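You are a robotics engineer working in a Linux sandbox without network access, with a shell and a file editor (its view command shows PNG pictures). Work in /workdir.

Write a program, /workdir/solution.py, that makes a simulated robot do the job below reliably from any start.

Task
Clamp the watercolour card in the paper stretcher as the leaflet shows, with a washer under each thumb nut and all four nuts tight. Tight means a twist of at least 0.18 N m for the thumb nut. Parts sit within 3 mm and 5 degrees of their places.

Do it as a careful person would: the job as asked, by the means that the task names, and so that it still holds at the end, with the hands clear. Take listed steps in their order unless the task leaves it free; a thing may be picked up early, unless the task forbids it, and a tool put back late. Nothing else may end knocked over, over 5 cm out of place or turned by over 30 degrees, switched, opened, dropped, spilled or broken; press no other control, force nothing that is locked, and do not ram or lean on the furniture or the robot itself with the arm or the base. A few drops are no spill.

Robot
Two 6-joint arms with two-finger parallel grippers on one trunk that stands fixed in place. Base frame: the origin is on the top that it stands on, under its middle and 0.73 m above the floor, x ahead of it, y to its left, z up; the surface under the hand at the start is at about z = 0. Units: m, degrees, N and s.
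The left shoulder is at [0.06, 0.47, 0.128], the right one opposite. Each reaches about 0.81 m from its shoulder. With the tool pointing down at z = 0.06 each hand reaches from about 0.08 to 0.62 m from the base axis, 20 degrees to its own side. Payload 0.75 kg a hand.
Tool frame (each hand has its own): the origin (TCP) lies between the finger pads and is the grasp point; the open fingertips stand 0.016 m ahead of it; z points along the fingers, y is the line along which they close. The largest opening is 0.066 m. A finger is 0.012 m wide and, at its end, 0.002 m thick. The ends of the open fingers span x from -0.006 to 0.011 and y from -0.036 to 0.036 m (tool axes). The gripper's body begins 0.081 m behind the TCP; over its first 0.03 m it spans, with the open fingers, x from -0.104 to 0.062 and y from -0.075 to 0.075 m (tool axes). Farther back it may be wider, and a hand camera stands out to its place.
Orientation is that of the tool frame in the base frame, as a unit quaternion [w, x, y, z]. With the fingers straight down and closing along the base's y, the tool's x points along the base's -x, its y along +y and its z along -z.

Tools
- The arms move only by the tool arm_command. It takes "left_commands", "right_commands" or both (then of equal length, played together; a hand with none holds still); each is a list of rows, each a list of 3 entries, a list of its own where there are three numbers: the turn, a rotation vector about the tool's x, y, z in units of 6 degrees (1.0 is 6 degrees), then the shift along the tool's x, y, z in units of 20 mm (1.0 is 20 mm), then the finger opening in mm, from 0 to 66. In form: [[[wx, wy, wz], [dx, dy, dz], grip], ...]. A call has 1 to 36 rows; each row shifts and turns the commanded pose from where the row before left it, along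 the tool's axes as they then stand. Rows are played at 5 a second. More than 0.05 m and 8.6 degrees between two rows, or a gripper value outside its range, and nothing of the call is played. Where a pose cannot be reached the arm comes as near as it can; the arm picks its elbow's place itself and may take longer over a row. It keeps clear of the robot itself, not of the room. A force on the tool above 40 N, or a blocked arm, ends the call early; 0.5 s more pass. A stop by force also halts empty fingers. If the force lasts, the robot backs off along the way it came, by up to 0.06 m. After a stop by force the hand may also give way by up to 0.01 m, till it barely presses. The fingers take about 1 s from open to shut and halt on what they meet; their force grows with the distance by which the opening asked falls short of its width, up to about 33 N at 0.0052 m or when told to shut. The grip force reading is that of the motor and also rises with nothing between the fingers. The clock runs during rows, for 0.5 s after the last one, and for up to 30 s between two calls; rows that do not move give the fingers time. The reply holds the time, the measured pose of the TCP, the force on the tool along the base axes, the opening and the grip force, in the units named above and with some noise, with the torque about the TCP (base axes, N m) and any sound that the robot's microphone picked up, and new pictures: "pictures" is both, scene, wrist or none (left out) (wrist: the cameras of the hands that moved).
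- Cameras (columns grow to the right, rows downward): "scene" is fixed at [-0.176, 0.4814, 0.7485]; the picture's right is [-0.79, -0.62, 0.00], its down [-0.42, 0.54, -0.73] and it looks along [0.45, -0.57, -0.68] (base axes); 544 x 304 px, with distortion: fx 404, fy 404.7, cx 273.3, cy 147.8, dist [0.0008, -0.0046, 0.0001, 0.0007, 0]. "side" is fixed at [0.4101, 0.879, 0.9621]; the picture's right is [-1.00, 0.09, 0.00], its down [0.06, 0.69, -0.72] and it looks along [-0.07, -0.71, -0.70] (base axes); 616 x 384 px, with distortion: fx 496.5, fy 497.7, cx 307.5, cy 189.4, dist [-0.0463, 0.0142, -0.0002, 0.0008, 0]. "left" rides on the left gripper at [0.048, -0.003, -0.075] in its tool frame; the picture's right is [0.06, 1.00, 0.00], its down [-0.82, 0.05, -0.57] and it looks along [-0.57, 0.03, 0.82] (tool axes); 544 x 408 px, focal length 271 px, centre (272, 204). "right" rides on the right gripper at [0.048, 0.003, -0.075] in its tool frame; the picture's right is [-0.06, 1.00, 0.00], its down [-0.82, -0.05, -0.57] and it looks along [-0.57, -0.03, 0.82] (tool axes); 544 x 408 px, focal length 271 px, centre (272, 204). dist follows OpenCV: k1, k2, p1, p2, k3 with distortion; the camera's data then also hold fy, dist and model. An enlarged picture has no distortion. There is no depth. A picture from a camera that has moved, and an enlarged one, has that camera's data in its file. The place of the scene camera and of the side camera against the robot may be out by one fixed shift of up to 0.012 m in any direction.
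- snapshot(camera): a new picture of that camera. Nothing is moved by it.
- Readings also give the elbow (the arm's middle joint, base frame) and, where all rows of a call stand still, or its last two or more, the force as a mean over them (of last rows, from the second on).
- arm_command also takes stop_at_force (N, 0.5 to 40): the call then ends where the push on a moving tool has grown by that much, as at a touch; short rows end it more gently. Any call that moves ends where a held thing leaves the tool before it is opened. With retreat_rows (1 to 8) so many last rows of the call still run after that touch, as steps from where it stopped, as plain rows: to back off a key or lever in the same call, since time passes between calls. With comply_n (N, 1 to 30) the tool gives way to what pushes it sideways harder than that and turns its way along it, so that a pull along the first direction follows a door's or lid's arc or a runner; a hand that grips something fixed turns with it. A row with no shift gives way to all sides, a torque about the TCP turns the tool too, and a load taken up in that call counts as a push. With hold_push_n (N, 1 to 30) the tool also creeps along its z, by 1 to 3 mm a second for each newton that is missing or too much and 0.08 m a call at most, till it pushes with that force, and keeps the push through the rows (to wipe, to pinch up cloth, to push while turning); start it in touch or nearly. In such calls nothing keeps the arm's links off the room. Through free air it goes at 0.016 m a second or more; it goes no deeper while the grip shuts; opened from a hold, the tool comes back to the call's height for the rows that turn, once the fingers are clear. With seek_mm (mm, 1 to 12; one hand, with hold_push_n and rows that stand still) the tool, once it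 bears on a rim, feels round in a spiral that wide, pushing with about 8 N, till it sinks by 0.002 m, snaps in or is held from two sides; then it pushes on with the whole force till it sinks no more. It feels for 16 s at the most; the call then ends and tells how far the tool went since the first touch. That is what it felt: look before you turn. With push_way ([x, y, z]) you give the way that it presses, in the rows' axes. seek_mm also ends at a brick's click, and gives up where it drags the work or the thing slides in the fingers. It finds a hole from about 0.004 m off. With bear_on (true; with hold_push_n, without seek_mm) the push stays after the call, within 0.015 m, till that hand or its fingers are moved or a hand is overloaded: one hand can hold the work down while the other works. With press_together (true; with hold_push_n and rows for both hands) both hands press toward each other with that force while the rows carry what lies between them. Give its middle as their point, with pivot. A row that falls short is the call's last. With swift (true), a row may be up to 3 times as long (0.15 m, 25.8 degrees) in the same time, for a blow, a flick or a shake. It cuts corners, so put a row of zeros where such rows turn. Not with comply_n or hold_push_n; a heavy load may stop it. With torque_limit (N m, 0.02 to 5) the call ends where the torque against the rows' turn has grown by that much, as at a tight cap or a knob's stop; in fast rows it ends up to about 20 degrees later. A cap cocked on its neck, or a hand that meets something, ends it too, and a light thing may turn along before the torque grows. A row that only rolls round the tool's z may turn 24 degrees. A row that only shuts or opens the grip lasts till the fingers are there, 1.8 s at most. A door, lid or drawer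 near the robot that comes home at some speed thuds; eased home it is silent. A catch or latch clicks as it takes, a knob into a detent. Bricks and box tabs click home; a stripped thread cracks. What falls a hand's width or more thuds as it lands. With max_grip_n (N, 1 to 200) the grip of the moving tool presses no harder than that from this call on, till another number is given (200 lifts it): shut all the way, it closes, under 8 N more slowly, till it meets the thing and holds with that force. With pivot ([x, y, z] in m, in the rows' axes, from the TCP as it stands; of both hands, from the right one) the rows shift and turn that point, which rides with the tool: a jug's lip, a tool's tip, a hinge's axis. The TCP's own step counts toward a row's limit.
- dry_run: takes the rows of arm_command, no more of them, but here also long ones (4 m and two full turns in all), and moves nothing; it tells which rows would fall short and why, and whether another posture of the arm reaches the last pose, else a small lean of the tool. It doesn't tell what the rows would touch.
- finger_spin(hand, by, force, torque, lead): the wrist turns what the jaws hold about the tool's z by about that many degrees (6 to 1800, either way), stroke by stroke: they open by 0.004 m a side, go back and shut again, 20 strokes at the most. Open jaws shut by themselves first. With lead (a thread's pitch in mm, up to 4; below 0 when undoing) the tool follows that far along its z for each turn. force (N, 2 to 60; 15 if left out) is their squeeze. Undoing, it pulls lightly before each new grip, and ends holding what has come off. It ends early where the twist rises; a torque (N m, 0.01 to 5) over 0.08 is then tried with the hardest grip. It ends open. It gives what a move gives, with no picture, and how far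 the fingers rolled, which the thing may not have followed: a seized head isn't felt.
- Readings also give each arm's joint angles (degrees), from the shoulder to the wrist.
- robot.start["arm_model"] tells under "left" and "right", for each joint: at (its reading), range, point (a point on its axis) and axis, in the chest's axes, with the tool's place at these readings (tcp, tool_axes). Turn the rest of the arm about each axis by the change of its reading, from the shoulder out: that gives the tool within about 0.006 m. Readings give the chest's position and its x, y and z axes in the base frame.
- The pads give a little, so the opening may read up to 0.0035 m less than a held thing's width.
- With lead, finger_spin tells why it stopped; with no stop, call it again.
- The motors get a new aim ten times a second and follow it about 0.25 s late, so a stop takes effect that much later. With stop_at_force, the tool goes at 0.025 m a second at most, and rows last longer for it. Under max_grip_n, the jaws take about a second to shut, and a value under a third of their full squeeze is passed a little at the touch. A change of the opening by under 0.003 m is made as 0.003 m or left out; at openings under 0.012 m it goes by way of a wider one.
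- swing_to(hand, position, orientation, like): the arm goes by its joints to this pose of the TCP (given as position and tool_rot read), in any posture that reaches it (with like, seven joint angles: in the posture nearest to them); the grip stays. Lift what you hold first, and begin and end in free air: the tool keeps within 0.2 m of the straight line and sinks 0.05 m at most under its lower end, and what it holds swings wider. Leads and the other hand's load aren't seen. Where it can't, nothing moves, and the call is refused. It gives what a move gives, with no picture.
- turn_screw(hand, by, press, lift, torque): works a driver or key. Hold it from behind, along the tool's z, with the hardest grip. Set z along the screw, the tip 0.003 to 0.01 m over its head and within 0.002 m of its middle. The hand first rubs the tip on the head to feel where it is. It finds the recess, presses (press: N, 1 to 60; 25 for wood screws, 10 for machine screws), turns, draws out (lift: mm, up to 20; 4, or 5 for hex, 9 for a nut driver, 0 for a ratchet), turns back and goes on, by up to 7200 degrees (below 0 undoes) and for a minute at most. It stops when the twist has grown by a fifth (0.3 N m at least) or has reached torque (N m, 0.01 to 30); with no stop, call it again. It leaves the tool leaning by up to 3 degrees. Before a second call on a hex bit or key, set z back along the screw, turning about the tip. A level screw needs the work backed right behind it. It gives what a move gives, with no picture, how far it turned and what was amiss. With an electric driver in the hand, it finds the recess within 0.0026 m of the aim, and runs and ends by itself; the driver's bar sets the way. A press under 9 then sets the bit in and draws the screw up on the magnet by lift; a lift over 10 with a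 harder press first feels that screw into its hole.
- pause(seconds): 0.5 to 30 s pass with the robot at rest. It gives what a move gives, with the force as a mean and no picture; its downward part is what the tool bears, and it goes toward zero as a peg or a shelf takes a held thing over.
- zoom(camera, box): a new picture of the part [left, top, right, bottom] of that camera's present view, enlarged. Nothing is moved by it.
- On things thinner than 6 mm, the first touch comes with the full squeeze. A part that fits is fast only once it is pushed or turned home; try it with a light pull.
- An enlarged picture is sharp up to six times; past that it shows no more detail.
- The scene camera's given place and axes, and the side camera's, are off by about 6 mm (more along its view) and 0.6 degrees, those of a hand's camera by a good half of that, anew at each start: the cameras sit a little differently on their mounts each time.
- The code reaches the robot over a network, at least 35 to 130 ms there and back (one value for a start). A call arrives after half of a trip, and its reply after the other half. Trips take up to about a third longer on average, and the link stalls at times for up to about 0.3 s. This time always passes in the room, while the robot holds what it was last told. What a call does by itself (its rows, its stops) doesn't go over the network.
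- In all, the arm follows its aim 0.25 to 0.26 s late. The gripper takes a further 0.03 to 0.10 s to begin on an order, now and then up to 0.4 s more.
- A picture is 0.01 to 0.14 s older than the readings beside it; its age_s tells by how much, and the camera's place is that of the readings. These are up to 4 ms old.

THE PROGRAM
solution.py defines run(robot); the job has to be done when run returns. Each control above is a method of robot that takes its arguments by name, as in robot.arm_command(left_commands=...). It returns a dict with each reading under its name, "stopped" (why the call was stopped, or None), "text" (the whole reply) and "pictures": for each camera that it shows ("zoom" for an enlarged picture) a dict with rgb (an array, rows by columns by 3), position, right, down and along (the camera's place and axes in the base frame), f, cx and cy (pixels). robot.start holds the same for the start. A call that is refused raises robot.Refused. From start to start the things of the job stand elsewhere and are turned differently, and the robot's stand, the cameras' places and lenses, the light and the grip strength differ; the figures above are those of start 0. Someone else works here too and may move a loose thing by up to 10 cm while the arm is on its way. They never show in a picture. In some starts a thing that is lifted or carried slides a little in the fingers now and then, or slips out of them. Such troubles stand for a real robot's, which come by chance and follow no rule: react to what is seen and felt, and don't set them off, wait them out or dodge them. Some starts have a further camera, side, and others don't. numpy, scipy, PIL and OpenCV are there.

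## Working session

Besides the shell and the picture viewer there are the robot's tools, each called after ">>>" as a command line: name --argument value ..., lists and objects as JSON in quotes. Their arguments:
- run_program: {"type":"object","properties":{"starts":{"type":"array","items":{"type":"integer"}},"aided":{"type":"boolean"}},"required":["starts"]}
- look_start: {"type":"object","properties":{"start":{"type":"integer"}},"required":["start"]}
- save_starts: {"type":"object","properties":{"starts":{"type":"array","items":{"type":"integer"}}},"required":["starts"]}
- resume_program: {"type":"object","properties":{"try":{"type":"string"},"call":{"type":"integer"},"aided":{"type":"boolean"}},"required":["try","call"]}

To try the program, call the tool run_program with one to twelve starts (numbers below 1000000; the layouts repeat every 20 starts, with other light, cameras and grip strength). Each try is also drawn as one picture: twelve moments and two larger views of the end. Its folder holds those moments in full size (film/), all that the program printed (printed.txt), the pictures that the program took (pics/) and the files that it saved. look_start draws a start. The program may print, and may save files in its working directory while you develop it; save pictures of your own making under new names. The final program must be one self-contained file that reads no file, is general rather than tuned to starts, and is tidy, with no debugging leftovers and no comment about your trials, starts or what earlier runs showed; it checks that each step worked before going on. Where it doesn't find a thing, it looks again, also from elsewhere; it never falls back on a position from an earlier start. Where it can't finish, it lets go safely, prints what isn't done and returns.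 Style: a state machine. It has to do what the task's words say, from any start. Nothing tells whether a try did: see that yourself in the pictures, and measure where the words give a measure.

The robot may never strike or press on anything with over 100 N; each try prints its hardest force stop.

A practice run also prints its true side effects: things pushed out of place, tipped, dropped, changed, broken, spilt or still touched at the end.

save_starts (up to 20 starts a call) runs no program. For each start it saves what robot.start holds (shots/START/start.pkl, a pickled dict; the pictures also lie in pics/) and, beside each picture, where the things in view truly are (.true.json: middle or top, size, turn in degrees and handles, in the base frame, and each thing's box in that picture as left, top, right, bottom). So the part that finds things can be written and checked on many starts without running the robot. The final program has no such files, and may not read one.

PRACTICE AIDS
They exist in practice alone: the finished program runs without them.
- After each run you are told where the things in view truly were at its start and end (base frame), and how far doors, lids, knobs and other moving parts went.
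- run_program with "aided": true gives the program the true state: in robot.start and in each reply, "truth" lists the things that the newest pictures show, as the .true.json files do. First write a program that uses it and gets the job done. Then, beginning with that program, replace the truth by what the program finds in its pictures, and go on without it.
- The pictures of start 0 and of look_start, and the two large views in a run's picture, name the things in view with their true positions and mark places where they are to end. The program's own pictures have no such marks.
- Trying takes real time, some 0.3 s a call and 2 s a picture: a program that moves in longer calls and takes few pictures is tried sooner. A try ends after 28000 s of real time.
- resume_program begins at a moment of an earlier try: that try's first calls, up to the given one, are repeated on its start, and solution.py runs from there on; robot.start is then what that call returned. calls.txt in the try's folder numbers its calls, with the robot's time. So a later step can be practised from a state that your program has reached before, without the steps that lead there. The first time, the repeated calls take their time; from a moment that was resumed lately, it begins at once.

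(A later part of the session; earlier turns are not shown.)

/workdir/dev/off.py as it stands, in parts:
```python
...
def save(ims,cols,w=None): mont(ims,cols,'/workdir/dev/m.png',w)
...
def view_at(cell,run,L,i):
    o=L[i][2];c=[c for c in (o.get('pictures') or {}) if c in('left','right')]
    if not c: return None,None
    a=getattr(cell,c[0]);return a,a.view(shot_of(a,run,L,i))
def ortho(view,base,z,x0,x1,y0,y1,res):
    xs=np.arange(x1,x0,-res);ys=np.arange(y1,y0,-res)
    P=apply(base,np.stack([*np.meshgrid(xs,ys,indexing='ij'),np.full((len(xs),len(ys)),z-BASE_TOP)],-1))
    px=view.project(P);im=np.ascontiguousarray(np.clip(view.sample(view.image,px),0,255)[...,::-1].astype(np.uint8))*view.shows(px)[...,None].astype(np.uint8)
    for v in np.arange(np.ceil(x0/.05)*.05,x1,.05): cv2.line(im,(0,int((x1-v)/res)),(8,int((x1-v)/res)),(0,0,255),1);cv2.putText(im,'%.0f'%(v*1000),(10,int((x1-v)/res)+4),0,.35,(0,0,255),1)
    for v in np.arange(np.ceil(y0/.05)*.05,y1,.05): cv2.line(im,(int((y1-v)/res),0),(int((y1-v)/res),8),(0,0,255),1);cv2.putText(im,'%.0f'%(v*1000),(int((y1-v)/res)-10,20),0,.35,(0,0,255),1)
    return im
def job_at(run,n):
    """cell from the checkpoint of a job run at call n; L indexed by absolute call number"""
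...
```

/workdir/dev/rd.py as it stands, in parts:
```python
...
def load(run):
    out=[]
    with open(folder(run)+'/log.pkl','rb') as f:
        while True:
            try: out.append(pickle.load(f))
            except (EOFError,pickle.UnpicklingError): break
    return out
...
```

```bash
cd /workdir; cat dev/src/72_eyes.py dev/src/70_cell.py
```

```text
# ---------------------------------------------------------------- keeping track of the parts

class Lookout:
    """Finds the parts with the hands' cameras and keeps the cell's list of them true."""

    def __init__(self, cell):
        self.cell = cell

    def allowed(self, kind, without=None):
        """A test for the places where a part of this kind may yet turn up; on top of a seated part is one."""
        cell = self.cell
        taken = [part for part in cell.lying(without) if part.kind is not CARD or kind is CARD]

        def test(points):
            x, y, _ = np.moveaxis(apply(inverse(cell.base), points), -1, 0)
            free = (x > -0.29) & (x < BOARD_HALF[0] + 0.03) & (y > -WALL) & (y < np.where(x < -0.17, 0.5, 0.42))
            for arm in cell.arms:
                free &= np.linalg.norm(points[..., :2] - arm.chain.shoulder[:2], axis=-1) > 0.1
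            for part in taken:
                local = apply(inverse(levelled(part.place)), points)
                beside = (np.abs(local[..., :2]) > part.kind.size[:2] + 0.009 * (kind is WASHER)).any(-1)
                free &= beside | (part.done & (local[..., 2] > part.kind.half[2]))
            return free
        return test

    def finds(self, kind, views, without=None, **window):
        """Good fits of unlisted parts of this kind: on the work top, then on the bars that are home."""
        cell, allowed = self.cell, self.allowed(kind, without)
        plans = [Plan(views, 0.04 if kind is CARD else 0.02, **window)]
        if any(part.done for part in cell.parts if part.kind is LONG_BAR):
            plans.append(Plan(views, BASE_TOP + BAR_THICK + kind.half[2], cell.base[:2, 3], np.add(BASE_HALF, 0.03)))
        return (fit for plan in plans for fit in search(kind, plan, allowed, cell.screens(without))
                if fit.rating > 0.6 and allowed(fit.place[:3, 3]))

    def missing(self, kind):
        return len(kind.seats) - sum(part.kind is kind for part in self.cell.parts)

    def gather(self, views):
        """Adds to the list what the views show of the parts that are missing from it."""
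        for kind in (CARD, LONG_BAR, SHORT_BAR, NUT, WASHER):
            fits = self.finds(kind, views) if self.missing(kind) else ()
            for fit in sorted(fits, key=lambda fit: -fit.rating):
                say('   candidate', kind.name, '%.2f %.2f' % (fit.rating, fit.weakest), fit.place[:3, 3] * 1000)
                if self.missing(kind) and (fit.weakest > 0.25 or fit.rating > 0.7) and self.allowed(kind)(fit.place[:3, 3]):
                    self.cell.add(Part(kind, tidied(kind, fit.place)))

    def survey(self, views=()):
        """Looks over the whole work top, and once more from elsewhere if a part is still missing."""
        cell, views = self.cell, list(views)
        spots = apply(cell.base, [(x, y, -0.02) for x in np.arange(-0.28, 0.19, 0.02) for y in np.arange(-0.57, 0.5, 0.02)])
        spots = spots[self.allowed(CARD)(spots) | (np.abs(apply(inverse(cell.base), spots)[:, 1]) < 0.4)]

        def cover(shown, eye):
            sight = eye - spots
            return shown * (sight[:, 2] / np.linalg.norm(sight, axis=1)) ** 3

        covered = sum(cover(view.shows(view.project(spots)), view.camera[:3, 3]) for view in views)
        for wanted in (0.6, 1.8):
            for arm in sorted(cell.arms, key=lambda arm: abs(arm.tool[1, 3])):
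                mine = spots[:, 1] * arm.chain.side > -0.02
                options = [(joints, cover(arm.sees(tool, spots), point - sight))
                           for point in spots[mine][::53] for joints, tool, sight in cell.viewpoints(arm, point, 0.35, (0, 20))
                           if cell.room_for(arm, tool, cell.fixed) > 0.06]
                for _ in range(6):
                    gains = [np.minimum(gain, np.maximum(wanted - covered, 0))[mine].sum() for _, gain in options]
                    best = np.argmax([gain * (1 - arm.effort(joints) / 400) for gain, (joints, _) in zip(gains, options)])
                    if gains[best] < 4:
                        break
                    joints, gain = options.pop(best)
                    arm.opening = WIDE_OPEN
                    cell.travel(arm, joints, look=True)
                    views.append(arm.view())
                    covered = covered + gain
            self.gather(views)
            if not any(self.missing(kind) for kind in KINDS):
                return

    def views_of(self, arm, points, distance, screens=(), unlike=()):
        """Views of some points from two sides, as far as the arm can get them, and unlike some earlier views."""
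        views = []
        for _ in range(2):
            sights = [points.mean(0) - view.camera[:3, 3] for view in (*unlike, *views)]
            options = (self.cell.viewpoint(arm, points, distance * factor, sights, screens) for factor in (1, 1.3, 1.7))
            joints = next((joints for joints in options if joints is not None), None)
            if joints is not None:
                arm.opening = WIDE_OPEN
                self.cell.travel(arm, joints, look=True)
                views.append(arm.view())
        return views

    def close_views(self, arm, part, place, unlike=()):
        return self.views_of(arm, apply(place, part.kind.cloud), part.kind.distance, self.cell.screens(part), unlike)

    def confirm(self, arm, part):
        """Makes sure from the hand's newest picture that a part is still there, and corrects its place.

        An edge of the card may not show against pale things, so the others have to do at a second go.
        """
        fit = rated_fit(part.kind, [arm.view()], part.place, spread(0.7, [0.002, 0.002, 0.001]), (8, 5, 3),
                        self.cell.screens(part, arm))
        say('   check', part.kind.name, '%.2f %.2f' % (fit.rating, fit.weakest), mm(difference(fit.place, part.place)), true(arm, part=part, place=fit.place))
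        pinned = fit.weakest > 0.1 or (part.kind is CARD and part.setbacks)
        if fit.rating < (0.33 if part.kind.radius else 0.5) or not pinned:
            raise Trouble(f"the {part.kind.name} has been moved")
        part.place = shifted(part.place, fit.place[:3, 3] - part.place[:3, 3])

    def check_grip(self, arm, keep=True):
        """Sees how the held part sits in the fingers. A passing strain is not kept as its grip.

        This camera looks along a bar, so it is left to the other one to tell how far that has slid.
        A washer is tried at several tilts; shadows easily make it look rounder than it is, but not flatter.
        """
        kind, tool, view = arm.part.kind, arm.tool, arm.view()
        degrees = {NUT: (3, 10, 3), WASHER: (1, 1, 3)}.get(kind, (2, 3, 1))
        play = spread(degrees, (0.003, 0.0005, 0.003), arm.grip[:3, 3], TIP * UP)
        if not kind.radius:
            along = np.r_[0, 0, 0, arm.grip[:3, 0]] / 0.00003
            play = np.linalg.inv(np.linalg.inv(play) + np.outer(along, along))
        axes, fits = np.kron(np.eye(2), tool[:3, :3]), []
        for tilt in (0, 10, 20, 32, -10, -20) if kind is WASHER else [0]:
            guess = tool @ moved(arm.grip, np.radians([0, tilt, 0, 0, 0, 0]))
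            fit = rated_fit(kind, [view], guess, axes @ play @ axes.T, (14, 8, 4, 3))
            fits.append((max(0.003 * tilt, -0.012 * tilt) - fit.support, fit))
        _, fit = cheapest(fits)
        say('   grip', kind.name, '%.2f %.2f %.2f' % (fit.rating, fit.support, fit.weakest), mm(difference(inverse(tool) @ fit.place, arm.grip)), 'gap %.1f' % (1000 * arm.gap))
        if fit.rating < 0.45 or abs(arm.gap - arm.width) > 0.004:
            raise Trouble(f"the {kind.name} is not where it should be in the fingers")
        arm.part.place = fit.place
        if keep:
            arm.grip = inverse(tool) @ fit.place

    def sees_stud(self, arm):
        """Whether a stud stands out in front of the held washer in the hand's newest picture; it is far the brighter."""
        view, place = arm.view(), arm.part.place
        sight = unit(apply(inverse(place), view.camera[:3, 3]))
        behind = -sight * (1, 1, 0) * min(0.005 / sight[2], 0.0045 / np.hypot(*sight[:2]))
        rim = WASHER.cloud[1::2] * (1, 1, 0)
        stud, face = (np.median(view.sample(view.image[..., 1], view.project(apply(place, points + WASHER_THICK / 2 * UP))[None])) + 5
                      for points in (behind + 0.13 * rim, 0.7 * rim))
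        say('   stud %.2f' % (stud / face))
        return stud > 1.6 * face

    def measure(self, arm):
        """The other hand looks where the held bar and the base are. Returns whether it saw the bar.

        The bar's height and lean are already well known from its own hand's camera.
        """
        cell, part, helper = self.cell, arm.part, self.cell.other(arm)
        arm.relax(look=True)
        views = self.close_views(helper, part, arm.tool @ arm.grip)
        arm.play([], look=True)
        part.place = arm.tool @ arm.grip
        axes = np.kron(np.eye(2), part.place[:3, :3])
        doubt = axes @ spread((1, 1, 0.5), (0.006, 0.0015, 0.0007)) @ axes.T
        fit = rated_fit(part.kind, views, part.place, doubt, (24, 14, 8, 5, 3), cell.screens(part))
        say('   measured %.2f %.2f' % (fit.rating, fit.weakest), len(views), mm(difference(fit.place, part.place)), true(arm, place=fit.place))
        if fit.rating > 0.55:
            part.place, arm.grip = fit.place, inverse(arm.tool) @ fit.place
            self.track_base(views)
        cell.park(helper)
        return fit.rating > 0.55

    def fit_base(self, views, guess, doubt, reaches, viewer=None):
        """A fit of the base together with the bars that are home on it."""
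        cell = self.cell
        bars = [part for part in cell.parts if part.done and part.kind in (LONG_BAR, SHORT_BAR)]
        others = [(part.kind.shape, part.place) for part in cell.parts if part not in bars] + cell.busy_hands(viewer)
        return Fit(views, cell.base_shape, guess, doubt, reaches, others, [(bar.kind.shape, bar.kind.seats[bar.seat]) for bar in bars])

    def track_base(self, views, viewer=None):
        """Follows the base, which has some play between its cleats."""
        doubt = spread((0.01, 0.01, 0.5), (0.0015, 0.0015, 0.0001))
        fit = self.fit_base(views, self.cell.base, doubt, (10, 6, 4, 3), viewer)
        say('   base %.2f %.2f' % (fit.support, fit.weakest), fit.count, mm(difference(fit.place, self.cell.base)))
        if fit.support > 0.5:
            self.cell.place_base(fit.place)

    def refind_base(self, arm):
        """Looks at the whole base from two sides, in case it has been pushed out of its cleats."""
        cell, doubt = self.cell, spread((0.01, 0.01, 3), (0.01, 0.01, 0.0001))
        views = self.views_of(arm, apply(cell.base, cell.base_shape.points[::4]), 0.36)
        steps = [np.zeros(6), *cell.chance.multivariate_normal(np.zeros(6), doubt, 8)]
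        fit = max((self.fit_base(views, moved(cell.base, step), doubt, (18, 10, 5, 3)) for step in steps),
                  key=lambda fit: fit.support + fit.weakest)
        say('   refound base %.2f %.2f' % (fit.support, fit.weakest), fit.count, mm(difference(fit.place, cell.base)))
        if fit.support > 0.55 and fit.weakest > 0.3:
            cell.place_base(fit.place)

    def follow_nut(self, arm, nut):
        """Finds a nut on its stud in the hand's newest picture; the base may have given way."""
        view = arm.view()
        fit = max((rated_fit(NUT, [view], guess, spread(0.5, 0.003), (14, 8, 4, 3))
                   for guess in (nut.place, slide_onto(view, NUT.shape, nut.place, 30))), key=lambda fit: fit.rating)
        say('      nut %.2f' % fit.rating, 1000 * apply(inverse(arm.tool), fit.place[:3, 3]), true(arm, part=nut, place=fit.place))
        if fit.rating < 0.6:
            raise Trouble("a thumb nut is not between the fingers")
        nut.place = shifted(nut.place, fit.place[:3, 3] - nut.place[:3, 3])

    def seat_miss(self, arm, part):
        """How far the corners of a part on a seat are from their places, in the base's axes; None if it is not there."""
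        cell, kind, views = self.cell, part.kind, []
        for _ in range(2):
            views = self.close_views(arm, part, cell.base @ kind.seats[part.seat], views)
            self.track_base(views)
            goal = cell.seat_place(part, part.seat)
            guess = part.place if kind is CARD else shifted(goal, (kind is NUT and not part.tight) * THREAD_LENGTH * UP)
            doubt = spread((1, 1, 3), (0.005, 0.005, 0.001)) if kind is CARD else spread((3, 3, 0.5), (0.001, 0.001, 0.004))
            fit = rated_fit(kind, views, guess, doubt, (12, 7, 4, 3), cell.screens(part))
            say('   seated? %.2f %.2f' % (fit.rating, fit.weakest), len(views), mm(difference(fit.place, goal)), true(arm, part=part, place=fit.place))
            if fit.rating > 0.55:
                part.place = fit.place
                return (apply(fit.place, kind.cloud) - apply(goal, kind.cloud)) @ cell.base[:3, :3]
        return None

    def inspect(self, arm, part):
        """Takes a close look at a part from two sides; follows it if it has been moved."""
        cell, kind, views = self.cell, part.kind, []
        for _ in range(3):
            views = self.close_views(arm, part, part.place, views)
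            if not views:
                break
            fit = identify(kind, views, levelled(part.place), cell.screens(part))
            alone = [rated_fit(kind, [view], fit.place, spread(0.5, 0.0007), (3,), cell.screens(part)).rating for view in views]
            say('   inspect',kind.name,fit.place[:3,3]*1000,'tilt %.0f'%angle_between(fit.place[:3,2],UP),'%.2f'%fit.rating,np.array(alone))
            if fit.rating > 0.68 and alone[-1] > 0.55:
                part.place = tidied(kind, fit.place)
                sunk = -clearance(cell.fixed[:2], apply(part.place, kind.cloud))
                part.place = shifted(part.place, np.clip(sunk, 0, 0.0015) * UP)
                return
            window = {"middle": part.place[:2, 3], "reach": [0.13 + kind.size.max()] * 2}
            fit = next(self.finds(kind, views[-1:], part, **window), None)
            if fit is None:
                break
            part.place = fit.place
        cell.parts.remove(part)
        raise Trouble(f"a {kind.name} is not where it was seen")


# ---------------------------------------------------------------- both arms at the work top

class Cell:
    """The two arms and what is known about the things before them."""

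    def __init__(self, robot):
        self.robot = robot
        self.left, self.right = self.arms = Arm(robot, "left"), Arm(robot, "right")
        self.base = self.home = None
        self.base_shape, self.hand_shape = base_shape(), hand_shape()
        self.room = self.fixed = [solid(np.eye(4), (2, 2, 0.1))]
        self.parts = []
        self.chance, self.restless = np.random.default_rng(0), 0

    def place_base(self, base):
        """Takes note of where the base stands, and with it the parts that are seated on it."""
        for part in self.parts:
            if part.seat is not None:
                part.place = base @ inverse(self.base) @ part.place
        self.base, self.fixed = base, self.room + base_solids(base)

    def add(self, part):
        """Lists a part; a card or washer found well above the board rests on a stand."""
        self.parts.append(part)
        height = part.place[2, 3] - self.base[2, 3] + BASE_TOP
        if part.kind in (CARD, WASHER) and not self.on_base(part) and height > BOARD_TOP + 0.006:
            half = (CARD_HALF[0] + 0.006, CARD_HALF[1] - 0.039) if part.kind is CARD else (0.004, 0.004)
            self.room.append(solid(part.place @ pose(-(0.02 + part.kind.half[2]) * UP), (*half, 0.019)))
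            self.place_base(self.base)

    def on_base(self, part):
        return (np.abs(apply(inverse(self.base), part.place[:3, 3])[:2]) < BASE_HALF).all()

    def free_seats(self, kind):
        taken = [part.seat for part in self.parts if part.kind is kind]
        return [seat for seat in range(len(kind.seats)) if seat not in taken]

    def seat_place(self, part, seat):
        """A seat's pose, turned as the part nearly is."""
        return max(self.base @ part.kind.seats[seat] @ part.kind.twins, key=lambda place: place[:3, 0] @ part.place[:3, 0])

    def seat_under(self, part):
        """The free seat on which a part lies, or None. The card need only lie flat between the studs."""
        kind = part.kind
        sideways, height = {CARD: (0.03, 0.005), NUT: (0.004, THREAD_LENGTH + SEATED)}.get(kind, (0.004, SEATED))
        for seat in self.free_seats(kind):
            off = np.abs(apply(part.place, kind.cloud) - apply(self.seat_place(part, seat), kind.cloud))
            if off[:, :2].max() < sideways and off[:, 2].max() < height:
                return seat
        return None

    def whim(self):
        """A chance cost, so that a step that has failed is tried another way."""
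        return self.chance.uniform(0, self.restless)

    def holder(self, part):
        return next((arm for arm in self.arms if arm.part is part), None)

    def lying(self, without=None):
        return [part for part in self.parts if part is not without and not self.holder(part)]

    def solids(self, without=None):
        return self.fixed + [part.kind.solid(part.place) for part in self.lying(without)]

    def screens(self, without=None, viewer=None):
        """The shapes that may hide a part from a camera."""
        return ([(self.base_shape, self.base)] + [(part.kind.shape, part.place) for part in self.lying(without)]
                + self.busy_hands(viewer))

    def busy_hands(self, viewer=None):
        return [(self.hand_shape, arm.tool) for arm in self.arms if arm.part and arm is not viewer]

    def other(self, arm):
        return self.left if arm is self.right else self.right

    def obstacles(self, arm):
        """All that an arm has to keep clear of; the other arm counts while it holds a part."""
        other = self.other(arm)
        return self.solids() + (other.solids() + [other.part.kind.solid(other.tool @ other.grip)] if other.part else [])

    def room_for(self, arm, tool, solids=None):
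        """How far a hand in this pose, and what it holds, stay from everything else."""
        points, pads = hand_cloud(round(max(arm.opening, arm.gap), 3))
        if arm.part:
            load = apply(arm.grip, arm.part.kind.cloud)
            points, pads = np.r_[points, load], np.r_[pads, np.zeros(len(load))]
        return clearance(solids or self.obstacles(arm), apply(tool, points), pads)

    def route(self, arm, goal):
        """A path of joints to the goal that climbs over whatever lies between."""
        solids = self.obstacles(arm)
        ends = [arm.tool, arm.calibration.tool(goal)]
        rooms = np.array([self.room_for(arm, end, solids) - 0.002 for end in ends])
        least = min(0, arm.chain.room(np.array([arm.joints, goal])).min()) - 0.5

        def clear(joints, wanted):
            tool = arm.calibration.tool(joints)
            away = np.array([np.linalg.norm(difference(tool, end) * (0.1, 0.1, 0.1, 1, 1, 1)) for end in ends])
            return (arm.chain.room(joints) >= least
                    and self.room_for(arm, tool, solids) >= min(wanted, *(rooms + 10 * (wanted - 0.008) * away)))

        lifts = [np.radians(degrees) * np.array(way) for degrees in (0, 3, 6, 10, 15, 22, 30)
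                 for way in ((0, -1, 0, 0, 1, 0), (0, 0.2, -1.4, 0, 1.2, 0))][1:]
        detours = np.radians(self.chance.normal((0, -4, -8, 0, 12, 0), (8, 8, 12, 8, 12, 20), (200, 2, 6)))
        for wanted, lift in [*product((0.03, 0.015, 0.008), lifts), *product([0.008], detours)]:
            stops = np.clip(np.array([arm.joints, goal]) + lift, *arm.chain.limits.T) if lift.any() else []
            stops = [arm.joints, *stops, goal]
            path = [joints for pair in zip(stops, stops[1:]) for joints in arm.steps(*pair)]
            if all(clear((before + after) / 2, wanted) and clear(after, wanted)
                   for before, after in zip([arm.joints] + path, path)):
                return path
        raise Trouble(f"there is no free way for the {arm.name} arm")

    def travel(self, arm, goal, **options):
        """Takes an arm to the given joints, once the other one is out of its way."""
        if not self.other(arm).part:
            self.park(self.other(arm))
        self.go(arm, goal, **options)

    def go(self, arm, goal, **options):
        if not arm.anchored:
            arm.anchor()
        arm.bias = np.zeros(6)
        if arm.follow(self.route(arm, goal), **options):
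            raise Trouble(f"the {arm.name} arm was stopped on its way")

    def park(self, arm):
        goal = arm.chain.solve(pose(np.r_[arm.chain.shoulder[:2] + (0.24, -0.04 * arm.chain.side), 0.24], leaning(0)))
        if np.abs(goal - arm.joints).max() > 0.1:
            self.go(arm, goal, rest=0)

    def viewpoints(self, arm, point, distance, pitches=(-35, -15, 5, 25, 45)):
        """Joints, tool poses and lines of sight with which the hand's camera looks at a point."""
        for yaw, pitch in product(range(-180, 180, 20), pitches):
            tool = arm.aimed(leaning(yaw, pitch), point, -0.4, distance)
            joints = arm.solve(tool, 3)
            if joints is not None:
                yield joints, tool, point - apply(tool, arm.calibration.eye()[:3, 3])

    def viewpoint(self, arm, points, distance, unlike=(), screens=()):
        """The joints for a clear view of some points, from another side than the given sights; or None."""
        middle, options = points.mean(0), []
        for joints, tool, sight in self.viewpoints(arm, middle, distance):
            cost = (100 * (1 - arm.sees(tool, points).mean()) + 0.4 * abs(angle_between(sight, -UP) - 25)
                    + sum(max(0, 50 - angle_between(sight, other)) for other in unlike)
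                    + 0.1 * arm.effort(joints) + 2 * self.whim())
            options.append((cost, joints, tool, middle - sight))
        best = (np.inf, None)
        for cost, joints, tool, eye in sorted(options, key=lambda option: option[0]):
            if cost < best[0] and self.room_for(arm, tool) > 0.015:
                hidden = [shape.hides(apply(inverse(at), eye), apply(inverse(at), points)) for shape, at in screens]
                best = min(best, (cost + 100 * np.any(hidden, 0).mean(), joints), key=lambda option: option[0])
        return best[1]

    def colour_cast(self, arm, shot):
        """By how much the base and the board round it are too red and too blue in a hand's picture."""
        view = arm.view(shot)
        top = np.array([(x, y, 0) for x in np.linspace(-0.09, 0.09, 15) for y in np.linspace(-0.12, 0.12, 15)])
        round_it = top[(np.abs(top[:, :2]) > (0.075, 0.11)).any(1)] * (1.65, 1.4, 1) + (BOARD_TOP - BASE_TOP) * UP
        casts = []
        for points, proper in ((top, WOOD_TINT), (round_it, BOARD_TINT)):
            pixels = view.project(apply(self.base, points))
            shown = view.sample(view.image, pixels[None])[0, view.shows(pixels)] / arm.gains
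            if len(shown) > 20:
                casts.append(np.median(tints(shown), 0) - proper)
        return casts

    def sight_base(self, arm, shot):
        """The base in a hand's picture as a sighting, or None."""
        view, calibration = arm.view(shot), arm.calibration
        doubt = calibration.doubt(shot[1], self.base) + spread(0.3, 0.001)

        def rating(fit):
            return fit.support * overlap(view, self.base_shape, fit.place) ** 2 * (fit.count > 60)

        fit = Fit([view], self.base_shape, self.base, 4 * doubt, (5, 3, 3))
        for step in np.random.default_rng(0).multivariate_normal(np.zeros(6), doubt + spread(1, 0.003), 10):
            if rating(fit) > 0.8:
                break
            guess = slide_onto(view, self.base_shape, moved(self.base, step), 54)
            other = Fit([view], self.base_shape, guess, 4 * doubt + spread(2, 0.006), (24, 16, 10, 5, 3, 3))
            fit = max(fit, other, key=rating)
        return calibration.sighting(shot[1], self.base, view.camera, fit) if rating(fit) > 0.7 else None

    def sight_fingers(self, arm, shot):
        view = View(shot[0], arm.gains, arm.calibration.eye())
        fit = Fit([view], fingers_shape(shot[2]), np.eye(4), spread(1, 0.004), (16, 8, 4, 3))
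        return arm.calibration.sighting(None, np.eye(4), view.camera, fit) if fit.support > 0.6 else None

    def calibration_postures(self, arm, count):
        """Postures that look at the base and differ as much as they can, a plain one first."""
        postures = []
        for yaw, pitch, roll, distance in product(range(0, 360, 20), (-25, -5, 15), (-20, 0, 20), (0.24, 0.31)):
            tool = arm.aimed(leaning(yaw, pitch, roll), self.base[:3, 3], -0.3, distance)
            joints = arm.solve(tool, 5)
            if joints is not None and self.room_for(arm, tool) > 0.045:
                postures.append(joints)
        chosen = [self.viewpoint(arm, apply(self.base, self.base_shape.points), 0.36)]
        while len(chosen) < count:
            apart = np.linalg.norm((np.array(postures)[:, None] - chosen) * (3, 2, 2, 1.5, 1.5, 0.7), axis=2)
            chosen.append(postures[np.argmax(apart.min(1) + [0.02 * self.whim() for _ in postures])])
        return chosen[:1] + sorted(chosen[1:], key=lambda joints: joints[5])

    def calibrate(self, arm):
        """Looks at the base from many postures, which have to agree. Returns the shots."""
        shots, sightings, casts = [], [], []
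        arm.calibration = Calibration(arm.chain, arm.calibration.lens)
        for joints in self.calibration_postures(arm, 10):
            self.travel(arm, joints, look=True, rest=2)
            shots.append(arm.shot())
            casts += self.colour_cast(arm, shots[-1])
            arm.gains = gains_against(np.median(casts, 0)) if casts else arm.gains
            sightings += filter(None, [self.sight_base(arm, shots[-1])])
            arm.calibration.learn(sightings)
        for _ in range(2):
            bases = list(filter(None, (self.sight_base(arm, shot) for shot in shots)))
            fingers = list(filter(None, (self.sight_fingers(arm, shot) for shot in shots[::3])))
            arm.sightings = bases + fingers
            arm.calibration.learn(arm.sightings)
        if sum(arm.calibration.miss(sighting) < 3 for sighting in bases) < 7 or not fingers:
            raise Trouble(f"the {arm.name} hand's camera cannot make out the stretcher's base")
        return shots
```

```bash
cd /workdir; ls runs/031_start144 | head -60; grep -n "TROUBLE" runs/031_start144/out.txt; cat dev/off.py; cat dev/t_chain.py
```

```text
calls.txt
ck_030_124.5.pkl
ck_068_233.2.pkl
ck_079_252.9.pkl
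ck_081_260.6.pkl
ck_109_316.9.pkl
ck_138_380.0.pkl
ck_171_444.5.pkl
ck_201_509.0.pkl
ck_225_567.4.pkl
ck_248_622.2.pkl
ck_288_713.8.pkl
ck_329_811.9.pkl
ck_351_855.4.pkl
ck_372_903.2.pkl
ck_393_948.6.pkl
ck_420_999.5.pkl
ck_432_1033.0.pkl
ck_437_1074.6.pkl
ck_485_1145.4.pkl
ck_570_1335.0.pkl
ck_582_1368.7.pkl
ck_622_1447.0.pkl
ck_707_1617.5.pkl
ck_765_1740.2.pkl
ck_855_1934.7.pkl
ck_858_1961.6.pkl
ck_861_1982.0.pkl
ck_864_2004.2.pkl
film
film.png
log.pkl
out.txt
pics
printed.txt
solution.py
353:TROUBLE the washer is not where it should be in the fingers
374:TROUBLE the washer is not where it should be in the fingers
395:TROUBLE the washer is not where it should be in the fingers
416:TROUBLE the washer is not where it should be in the fingers
470:TROUBLE the right arm was stopped on its way
480:TROUBLE neither hand can get at the thumb nut
601:TROUBLE the left arm was stopped on its way
799:TROUBLE neither hand can get at the thumb nut
806:TROUBLE neither hand can get at the thumb nut
813:TROUBLE neither hand can get at the thumb nut
"""offline helpers: rebuild shots from a run folder"""
import sys,pickle,time,glob; sys.path.insert(0,'/workdir/dev')
from S import *; import S; from rd import load,folder; from viz import *; from mont import mont; from dbg import mm,wrap; import truth
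np.set_printoptions(precision=2,suppress=True,linewidth=220)
class Fake:
    def __init__(s,start): s.start=start
def with_rgb(run,i,o):
    d=folder(run)
    for c,p in (o.get('pictures') or {}).items():
        if 'png' in p: p['rgb']=cv2.imdecode(p['png'],1)
        if 'rgb' not in p: p['rgb']=cv2.imread(f'{d}/pics/{i:03d}_{c}.png')[...,::-1].copy()
    return o
def shot_of(arm,run,L,i):
    arm.note(with_rgb(run,i,L[i][2]));return arm.shot()
def cell_from(d):
    cell=Cell(Fake(d['start']));cell.base=d['base'];cell.fixed=surroundings(cell.base,[a.chain.shoulder for a in cell.arms])
    for a in cell.arms:a.calibration.errors=d['cal'][a.name]
    return cell
def save(ims,cols,w=None): mont(ims,cols,'/workdir/dev/m.png',w)
def cell_ck(run,tag='survey'):
    d=pickle.load(open(folder(run)+f'/ck_{tag}.pkl','rb'));cell=Cell(Fake(d['start']));cell.base=d['base'];cell.fixed=surroundings(cell.base,[a.chain.shoulder for a in cell.arms])
    for a in cell.arms:a.calibration.errors=d['arms'][a.name]['errors'];a.calibration.covariance=d['arms'][a.name]['cov'];a.sightings=d['arms'][a.name]['sightings']
    for n,v in d['parts']:
        p=Part([k for k in KINDS if k.name==n][0],v['place']);vars(p).update(v);cell.parts.append(p)
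    return cell
def view_at(cell,run,L,i):
    o=L[i][2];c=[c for c in (o.get('pictures') or {}) if c in('left','right')]
    if not c: return None,None
    a=getattr(cell,c[0]);return a,a.view(shot_of(a,run,L,i))
def ortho(view,base,z,x0,x1,y0,y1,res):
    xs=np.arange(x1,x0,-res);ys=np.arange(y1,y0,-res)
    P=apply(base,np.stack([*np.meshgrid(xs,ys,indexing='ij'),np.full((len(xs),len(ys)),z-BASE_TOP)],-1))
    px=view.project(P);im=np.ascontiguousarray(np.clip(view.sample(view.image,px),0,255)[...,::-1].astype(np.uint8))*view.shows(px)[...,None].astype(np.uint8)
    for v in np.arange(np.ceil(x0/.05)*.05,x1,.05): cv2.line(im,(0,int((x1-v)/res)),(8,int((x1-v)/res)),(0,0,255),1);cv2.putText(im,'%.0f'%(v*1000),(10,int((x1-v)/res)+4),0,.35,(0,0,255),1)
    for v in np.arange(np.ceil(y0/.05)*.05,y1,.05): cv2.line(im,(int((y1-v)/res),0),(int((y1-v)/res),8),(0,0,255),1);cv2.putText(im,'%.0f'%(v*1000),(int((y1-v)/res)-10,20),0,.35,(0,0,255),1)
    return im
def job_at(run,n):
    """cell from the checkpoint of a job run at call n; L indexed by absolute call number"""
    d=pickle.load(open(sorted(glob.glob(folder(run)+f'/ck_{n:03d}_*.pkl'))[0],'rb'))
    cell=Cell(Fake(pickle.load(open(d['start'],'rb'))[2]));cell.base=d['base'];cell.fixed=d['fixed'];cell.room=d.get('room',d['fixed'])
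    for a in cell.arms:
        s=dict(d['arms'][a.name]);a.calibration.errors=s.pop('errors');a.calibration.covariance=s.pop('cov');s.pop('part');vars(a).update(s)
    for k,v in d['parts']:
        p=Part([x for x in KINDS if x.name==k][0],v['place']);vars(p).update(v);cell.parts.append(p)
    return cell
"""t_chain.py run ck seed count: planner chains for random nut poses"""
from off import *
run,n,seed,count=sys.argv[1],int(sys.argv[2]),int(sys.argv[3]),int(sys.argv[4])
cell=job_at(run,n);pl=Planner(cell);cell.right.chain.wall=cell.base[1,3]-WALL
nut=[p for p in cell.parts if p.kind is NUT and not p.done][0];rng=np.random.default_rng(seed)
def chain(place):
    nut.place=place;out=[];t=time.process_time()
    for k in range(6):
        m=pl.plan(nut)
        if m is None: out.append('NONE');break
        gp=m.grip.place[:3,2];out.append('%s p%.0f (%.0f,%.0f) t%.0f'%(m.arm.name[0],np.degrees(np.arctan2(gp[0],-gp[2])),*(1000*m.goal[:2,3]),angle_between(m.goal[:3,2],UP)))
        if m.seat is not None: break
        g=m.goal
        if 5<angle_between(g[:3,2],UP)<30: g=pose(g[:3,3]-0.002*UP)
        nut.place=tidied(NUT,moved(g,np.r_[0,0,rng.normal()*0.05,rng.normal(size=2)*0.002,-0.0015]))
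    print('(%.0f,%.0f) t%.0f h%.0f:'%(*(1000*place[:2,3]),angle_between(place[:3,2],UP),heading(place[:3,2])),' > '.join(out),'%.0fs'%(time.process_time()-t),flush=True)
if count==0:
    for h in range(0,360,45): chain(tidied(NUT,pose((0.2535,0.228,0.0245),about(UP,h)@about(LEFT,90))))
k=0
while k<count:
    x,y=rng.uniform((-0.23,-0.25),(0.15,0.36));tilt=rng.choice([90,90,180,0]);lvl=BOARD_TOP if x>-0.16 else 0
    if abs(x+0.16)<0.015: continue
    P=pose(apply(cell.base,(x,y,lvl-BASE_TOP+(NUT_RADIUS if tilt==90 else 0.008))),about(UP,rng.uniform(0,360))@about(LEFT,tilt))
    if clearance(cell.solids(nut),apply(P,NUT.cloud*(1.5,1.5,1))+0.008*UP)<0.001: continue
    chain(tidied(NUT,P));k+=1
```

```bash
cd /workdir; sed -n 335,376p runs/031_start144/out.txt | cut -c1-220; echo ...; sed -n 455,482p runs/031_start144/out.txt | cut -c1-220; echo ...; sed -n 590,603p runs/031_start144/out.txt | cut -c1-220
```

```text
[297 t=741 r=503 c=73] PUT_DOWN 
   grip washer 0.85 0.77 0.69 [-0.   -0.   -0.01  0.07 -0.01 -0.16] gap 18.7
   put down TRUE err [-0.4  0.3 -0.3]  tilt 0/0 [0.315, 0.001, 0.018] #302
[305 t=753 r=514 c=73] INSPECT washer [298.  11.  18.]
   inspect washer [298.59  11.24  14.73] tilt 0 0.83 [0.82 0.97]
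[307 t=761 r=519 c=74] PLAN 
   move right cost 1 seat 2 pitch 0 [ 3.   0.  12.8] [ 424.42 -261.99   56.98]
[307 t=761 r=519 c=74] TAKE 
   check washer 0.83 0.62 [-0.3   0.07 -0.   -2.39  0.23 -0.43]     TRUE err [-1.3 -0.   0.3]  tilt 0/0 [0.314, 0.002, 0.014] #309
   check washer 0.79 0.63 [-0.04  0.01 -0.   -0.19  0.03 -0.4 ]     TRUE err [-1.5 -0.  -0.1]  tilt 0/0 [0.314, 0.002, 0.014] #310
   at grasp [ 0.27 -0.25 -0.14  0.39  0.18  2.18] [ 2.9  4.8 11.4]
   check washer 0.72 0.57 [-0.05 -0.16  0.   -0.07  0.21 -0.4 ]     TRUE err [-1.6  0.2 -0.5]  tilt 0/0 [0.314, 0.002, 0.014] #315
   shut gap 18.7
   grip washer 0.88 0.88 0.72 [-0.05 -0.08 -0.19 -4.43 -0.11  0.13] gap 18.7
   lifted TRUE err [-1.6  0.7 -0.7]  tilt 1/1 [0.314, 0.005, 0.035] #317
[317 t=781 r=532 c=75] SEAT 
   grip washer 0.47 0.84 0.73 [-0.04 -0.    0.03 -0.25 -0.04  0.56] gap 18.7
   grip washer 0.45 0.80 0.66 [ 0.05 -0.01 -0.03  0.    0.04 -0.01] gap 18.7
TROUBLE the washer is not where it should be in the fingers
[319 t=786 r=536 c=75] RECOVER 
   grip washer 0.74 0.79 0.69 [ 0.06  0.02 -0.02 -0.02  0.03  0.02] gap 18.7
   put down TRUE err [ 1.   0.7 -0.9]  tilt 0/0 [0.434, -0.338, 0.017] #323
[326 t=796 r=542 c=76] RELOCATE 
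   refound base 0.79 0.66 1128 [-0.    0.   -0.27  1.03 -0.09  0.23]
[329 t=812 r=549 c=77] CHOOSE 
[329 t=812 r=549 c=77] INSPECT washer [ 418. -328.   16.]
   inspect washer [ 418.32 -328.85   15.03] tilt 0 0.93 [0.95 0.96]
[331 t=823 r=553 c=78] PLAN 
   move right cost 2 seat 2 pitch 0 [ 3.   0.  12.8] [ 424.92 -262.47   57.22]
[331 t=823 r=553 c=78] TAKE 
   check washer 0.95 0.84 [-0.02  0.11 -0.    0.14  0.51 -0.5 ]     TRUE err [0.9 0.5 0.5]  tilt 0/0 [0.435, -0.338, 0.014] #332
   check washer 0.84 0.80 [-0.03 -0.06 -0.   -0.01  0.1  -0.2 ]     TRUE err [0.9 0.6 0.3]  tilt 0/0 [0.435, -0.338, 0.014] #333
   at grasp [-0.12 -0.   -0.01 -0.26 -0.65  2.58] [-2.1 -2.   0.1]
   check washer 0.83 0.62 [ 0.07 -0.09  0.    0.   -0.18 -0.04]     TRUE err [0.9 0.4 0.3]  tilt 0/0 [0.435, -0.338, 0.014] #339
   shut gap 18.7
   grip washer 0.78 0.81 0.68 [-0.01  0.01 -0.15  0.92 -0.1  -0.04] gap 18.7
   lifted TRUE err [ 1.6  0.4 -0.2]  tilt 0/1 [0.432, -0.339, 0.044] #341
[341 t=836 r=565 c=79] SEAT 
   grip washer 0.41 0.75 0.59 [-0.   -0.04 -0.03  0.05 -0.02 -0.08] gap 18.7
TROUBLE the washer is not where it should be in the fingers
[342 t=839 r=566 c=79] RECOVER 
   grip washer 0.76 0.78 0.64 [-0.01  0.01 -0.02  0.03 -0.01 -0.06] gap 18.7
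...
   seated? 0.75 0.85 2 [-1.31  0.04 -0.   -0.83  0.21  0.  ]     TRUE err [-0.7  0.1  0.1]  tilt 1/0 [0.442, -0.271, 0.054] #420
[420 t=1000 r=661 c=90] CHOOSE 
[420 t=1000 r=661 c=90] INSPECT thumb nut [486. -38.  20.]
   inspect thumb nut [485.88 -36.89  20.52] tilt 1 0.89 [0.92 0.92]
[422 t=1008 r=666 c=92] PLAN 
   move right cost 27 seat 1 pitch 10 [ 1.78  0.   10.96] [262.18 -35.07  70.15]
[422 t=1008 r=666 c=92] TAKE 
   check thumb nut 0.91 0.82 [ 0.01 -0.02 -0.   -0.05 -0.01 -0.36]     TRUE err [-0.5  1.1  0.2]  tilt 0/0 [0.503, -0.047, 0.02] #423
   check thumb nut 0.92 0.83 [-0.04 -0.   -0.    0.13 -0.11 -0.15]     TRUE err [-0.4  1.   0. ]  tilt 0/0 [0.503, -0.047, 0.02] #425
   at grasp [-0.14 -0.17 -0.33  0.34 -0.65  0.44] [0.4 0.6 1.9]
   check thumb nut 0.92 0.84 [ 0.09 -0.07  0.   -0.01  0.18 -0.16]     TRUE err [-0.4  1.2 -0.1]  tilt 0/0 [0.503, -0.047, 0.02] #426
   shut gap 23.1
   grip thumb nut 0.96 0.97 0.93 [ 0.13 -0.15 -0.27 -0.29 -0.15 -0.84] gap 23.1
   lifted TRUE err [-0.3  0.9 -0.6]  tilt 1/1 [0.502, -0.049, 0.044] #428
[428 t=1019 r=670 c=92] SEAT 
TROUBLE the right arm was stopped on its way
[429 t=1021 r=671 c=92] RECOVER 
[430 t=1022 r=672 c=92] RELOCATE 
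   refound base 0.79 0.66 1127 [ 0.    0.    0.11 -0.05 -0.33  0.08]
[432 t=1033 r=677 c=94] CHOOSE 
[432 t=1033 r=677 c=94] INSPECT thumb nut [437. -37.  25.]
   inspect thumb nut [435.1  -37.24  24.79] tilt 92 0.05 [0. 0.]
   inspect thumb nut [517.75 -41.46   8.65] tilt 178 0.81 [0.9  0.72]
[436 t=1060 r=689 c=98] PLAN 
[436 t=1060 r=701 c=110] SHOVE 
TROUBLE neither hand can get at the thumb nut
[436 t=1060 r=701 c=110] RECOVER 
[437 t=1075 r=705 c=110] CHOOSE 
...
[574 t=1352 r=887 c=118] PLAN 
   move left cost 37 seat None pitch 20 [ 2.54  0.   10.85] [294.17  11.34  21.61]
[574 t=1352 r=887 c=119] TAKE 
   check thumb nut 0.89 0.81 [-0.06 -0.17 -0.   -0.62 -0.43 -0.37]     TRUE err [-0.1  0.7 -0.4]  tilt 0/0 [0.145, 0.122, 0.008] #575
   check thumb nut 0.86 0.74 [ 0.   -0.11  0.   -0.17  0.09 -0.09]     TRUE err [-0.2  0.8 -0.5]  tilt 0/0 [0.145, 0.122, 0.008] #576
   at grasp [-0.19  0.08 -0.48  0.36 -0.23  0.73] [-0.5 -1.6  3.3]
   check thumb nut 0.87 0.77 [ 0.11 -0.15  0.    0.24  0.11  0.31]     TRUE err [-0.   0.9 -0.2]  tilt 0/0 [0.145, 0.122, 0.008] #577
   shut gap 24.7
   grip thumb nut 0.90 0.86 0.83 [-0.23  0.76  0.41 -0.34  0.11 -0.11] gap 24.7
   lifted TRUE err [ 0.3  1.2 -0.6]  tilt 1/0 [0.146, 0.121, 0.038] #579
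[579 t=1364 r=892 c=119] PUT_DOWN 
TROUBLE the left arm was stopped on its way
[580 t=1367 r=894 c=119] RECOVER 
[582 t=1369 r=895 c=119] CHOOSE 
```

View /workdir/runs/031_start144/film.png

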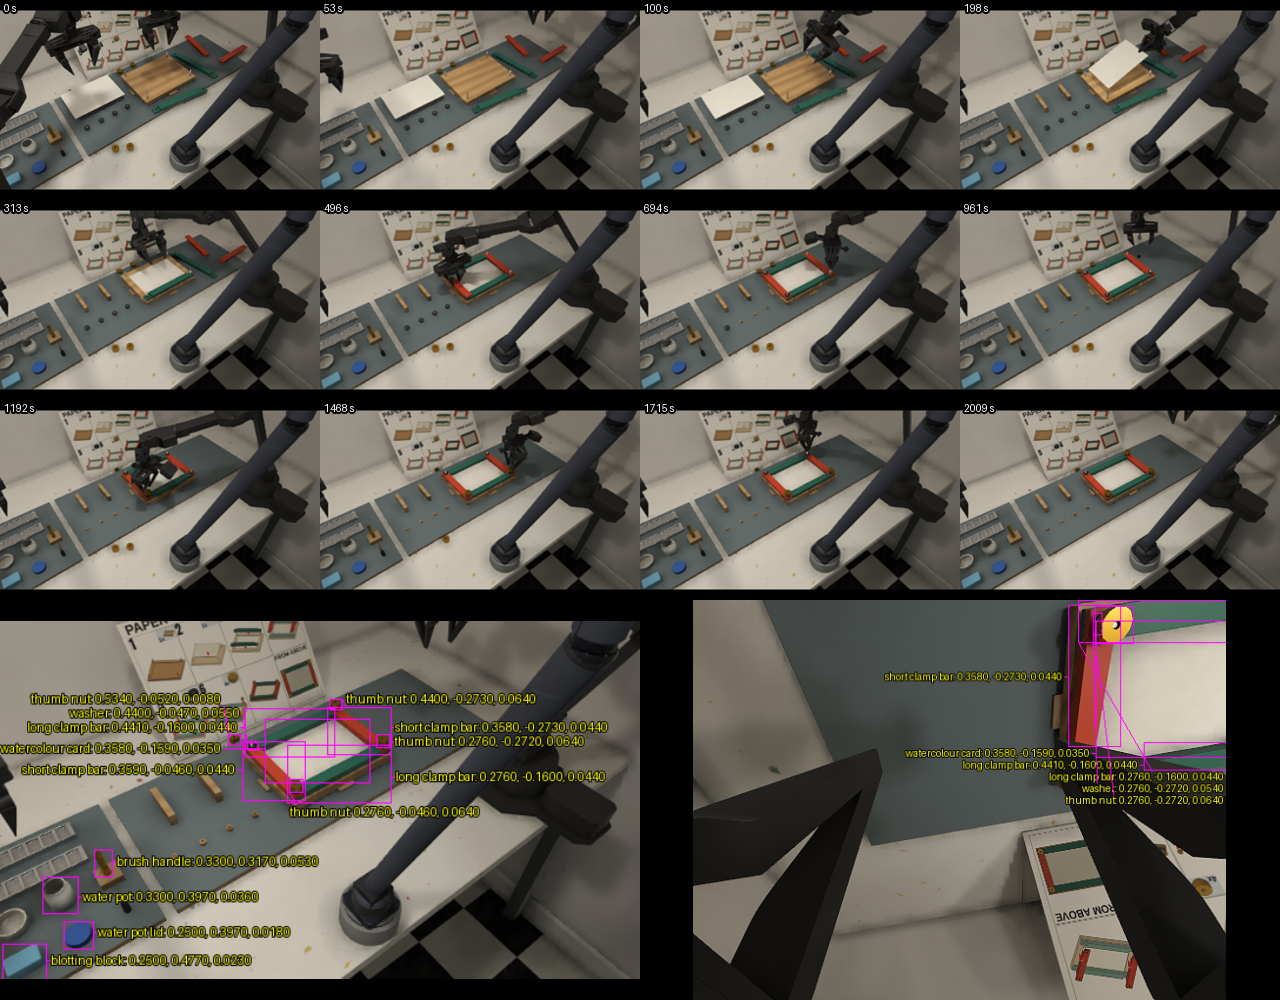

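```bash
cd /workdir/dev; cat mp.py; cat > t_leaf.py <<'EOF'
from off import *
run='031_start144'
L=load(run);cell=job_at(run,437)
print(cell.base[:3,3])
ims=[]
for i in (433,434,435,436):
    a,v=view_at(cell,run,L,i)
    if v is None: continue
    ims.append(np.ascontiguousarray(np.clip(v.image,0,255)[...,::-1].astype(np.uint8)))
    ims.append(ortho(v,cell.base,0.0,0.08,0.33,-0.15,0.25,0.0007))
save(ims,2,560)
print([ (t.get('name'),t.get('middle') or t.get('top'),t.get('size')) for t in L[436][2].get('truth',[]) ] if isinstance(L[436][2].get('truth'),list) else L[436][2].get('truth'))
EOF
python3 t_leaf.py | cut -c1-1500
```

```text
import sys,glob,cv2,numpy as np,os
run=sys.argv[1];lo,hi=int(sys.argv[2]),int(sys.argv[3]);step=int(sys.argv[4]) if len(sys.argv)>4 else 1
crop=eval(sys.argv[5]) if len(sys.argv)>5 else (0,0,544,408);W=int(sys.argv[6]) if len(sys.argv)>6 else 220
fs=[f for f in sorted(glob.glob(f'/workdir/runs/{run}/pics/*.png'),key=lambda f:int(os.path.basename(f).split('_')[0])) if lo<=int(os.path.basename(f).split('_')[0])<=hi][::step]
ims=[]
for f in fs:
    im=cv2.imread(f)[crop[1]:crop[3],crop[0]:crop[2]];im=cv2.resize(im,(W,W*im.shape[0]//im.shape[1]),interpolation=cv2.INTER_AREA)
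    cv2.putText(im,os.path.basename(f)[:-4],(2,12),0,0.42,(0,255,255),1);ims.append(im)
n=1540//W
while len(ims)%n: ims.append(0*ims[0])
cv2.imwrite('m.png',np.vstack([np.hstack(ims[i:i+n]) for i in range(0,len(ims),n)]))
[ 0.34 -0.15  0.04]
[('watercolour card', None, [0.21, 0.148, 0.002]), ('long clamp bar', None, [0.252, 0.026, 0.016]), ('short clamp bar', None, [0.19, 0.026, 0.016]), ('long clamp bar', None, [0.252, 0.026, 0.016]), ('short clamp bar', None, [0.19, 0.026, 0.016]), ('washer', None, [0.02, 0.02, 0.004]), ('washer', None, [0.02, 0.02, 0.004]), ('washer', None, [0.02, 0.02, 0.004]), ('washer', None, [0.02, 0.02, 0.004]), ('thumb nut', None, [0.026, 0.026, 0.016]), ('thumb nut', None, [0.026, 0.026, 0.016]), ('thumb nut', None, [0.026, 0.026, 0.016]), ('thumb nut', None, [0.026, 0.026, 0.016]), ('stretcher leaflet', None, [0.42, 0.193, 0.265]), ('stretcher base', None, [0.26, 0.2, 0.057]), ('stretcher parts board', None, [0.82, 0.32, 0.04])]
```

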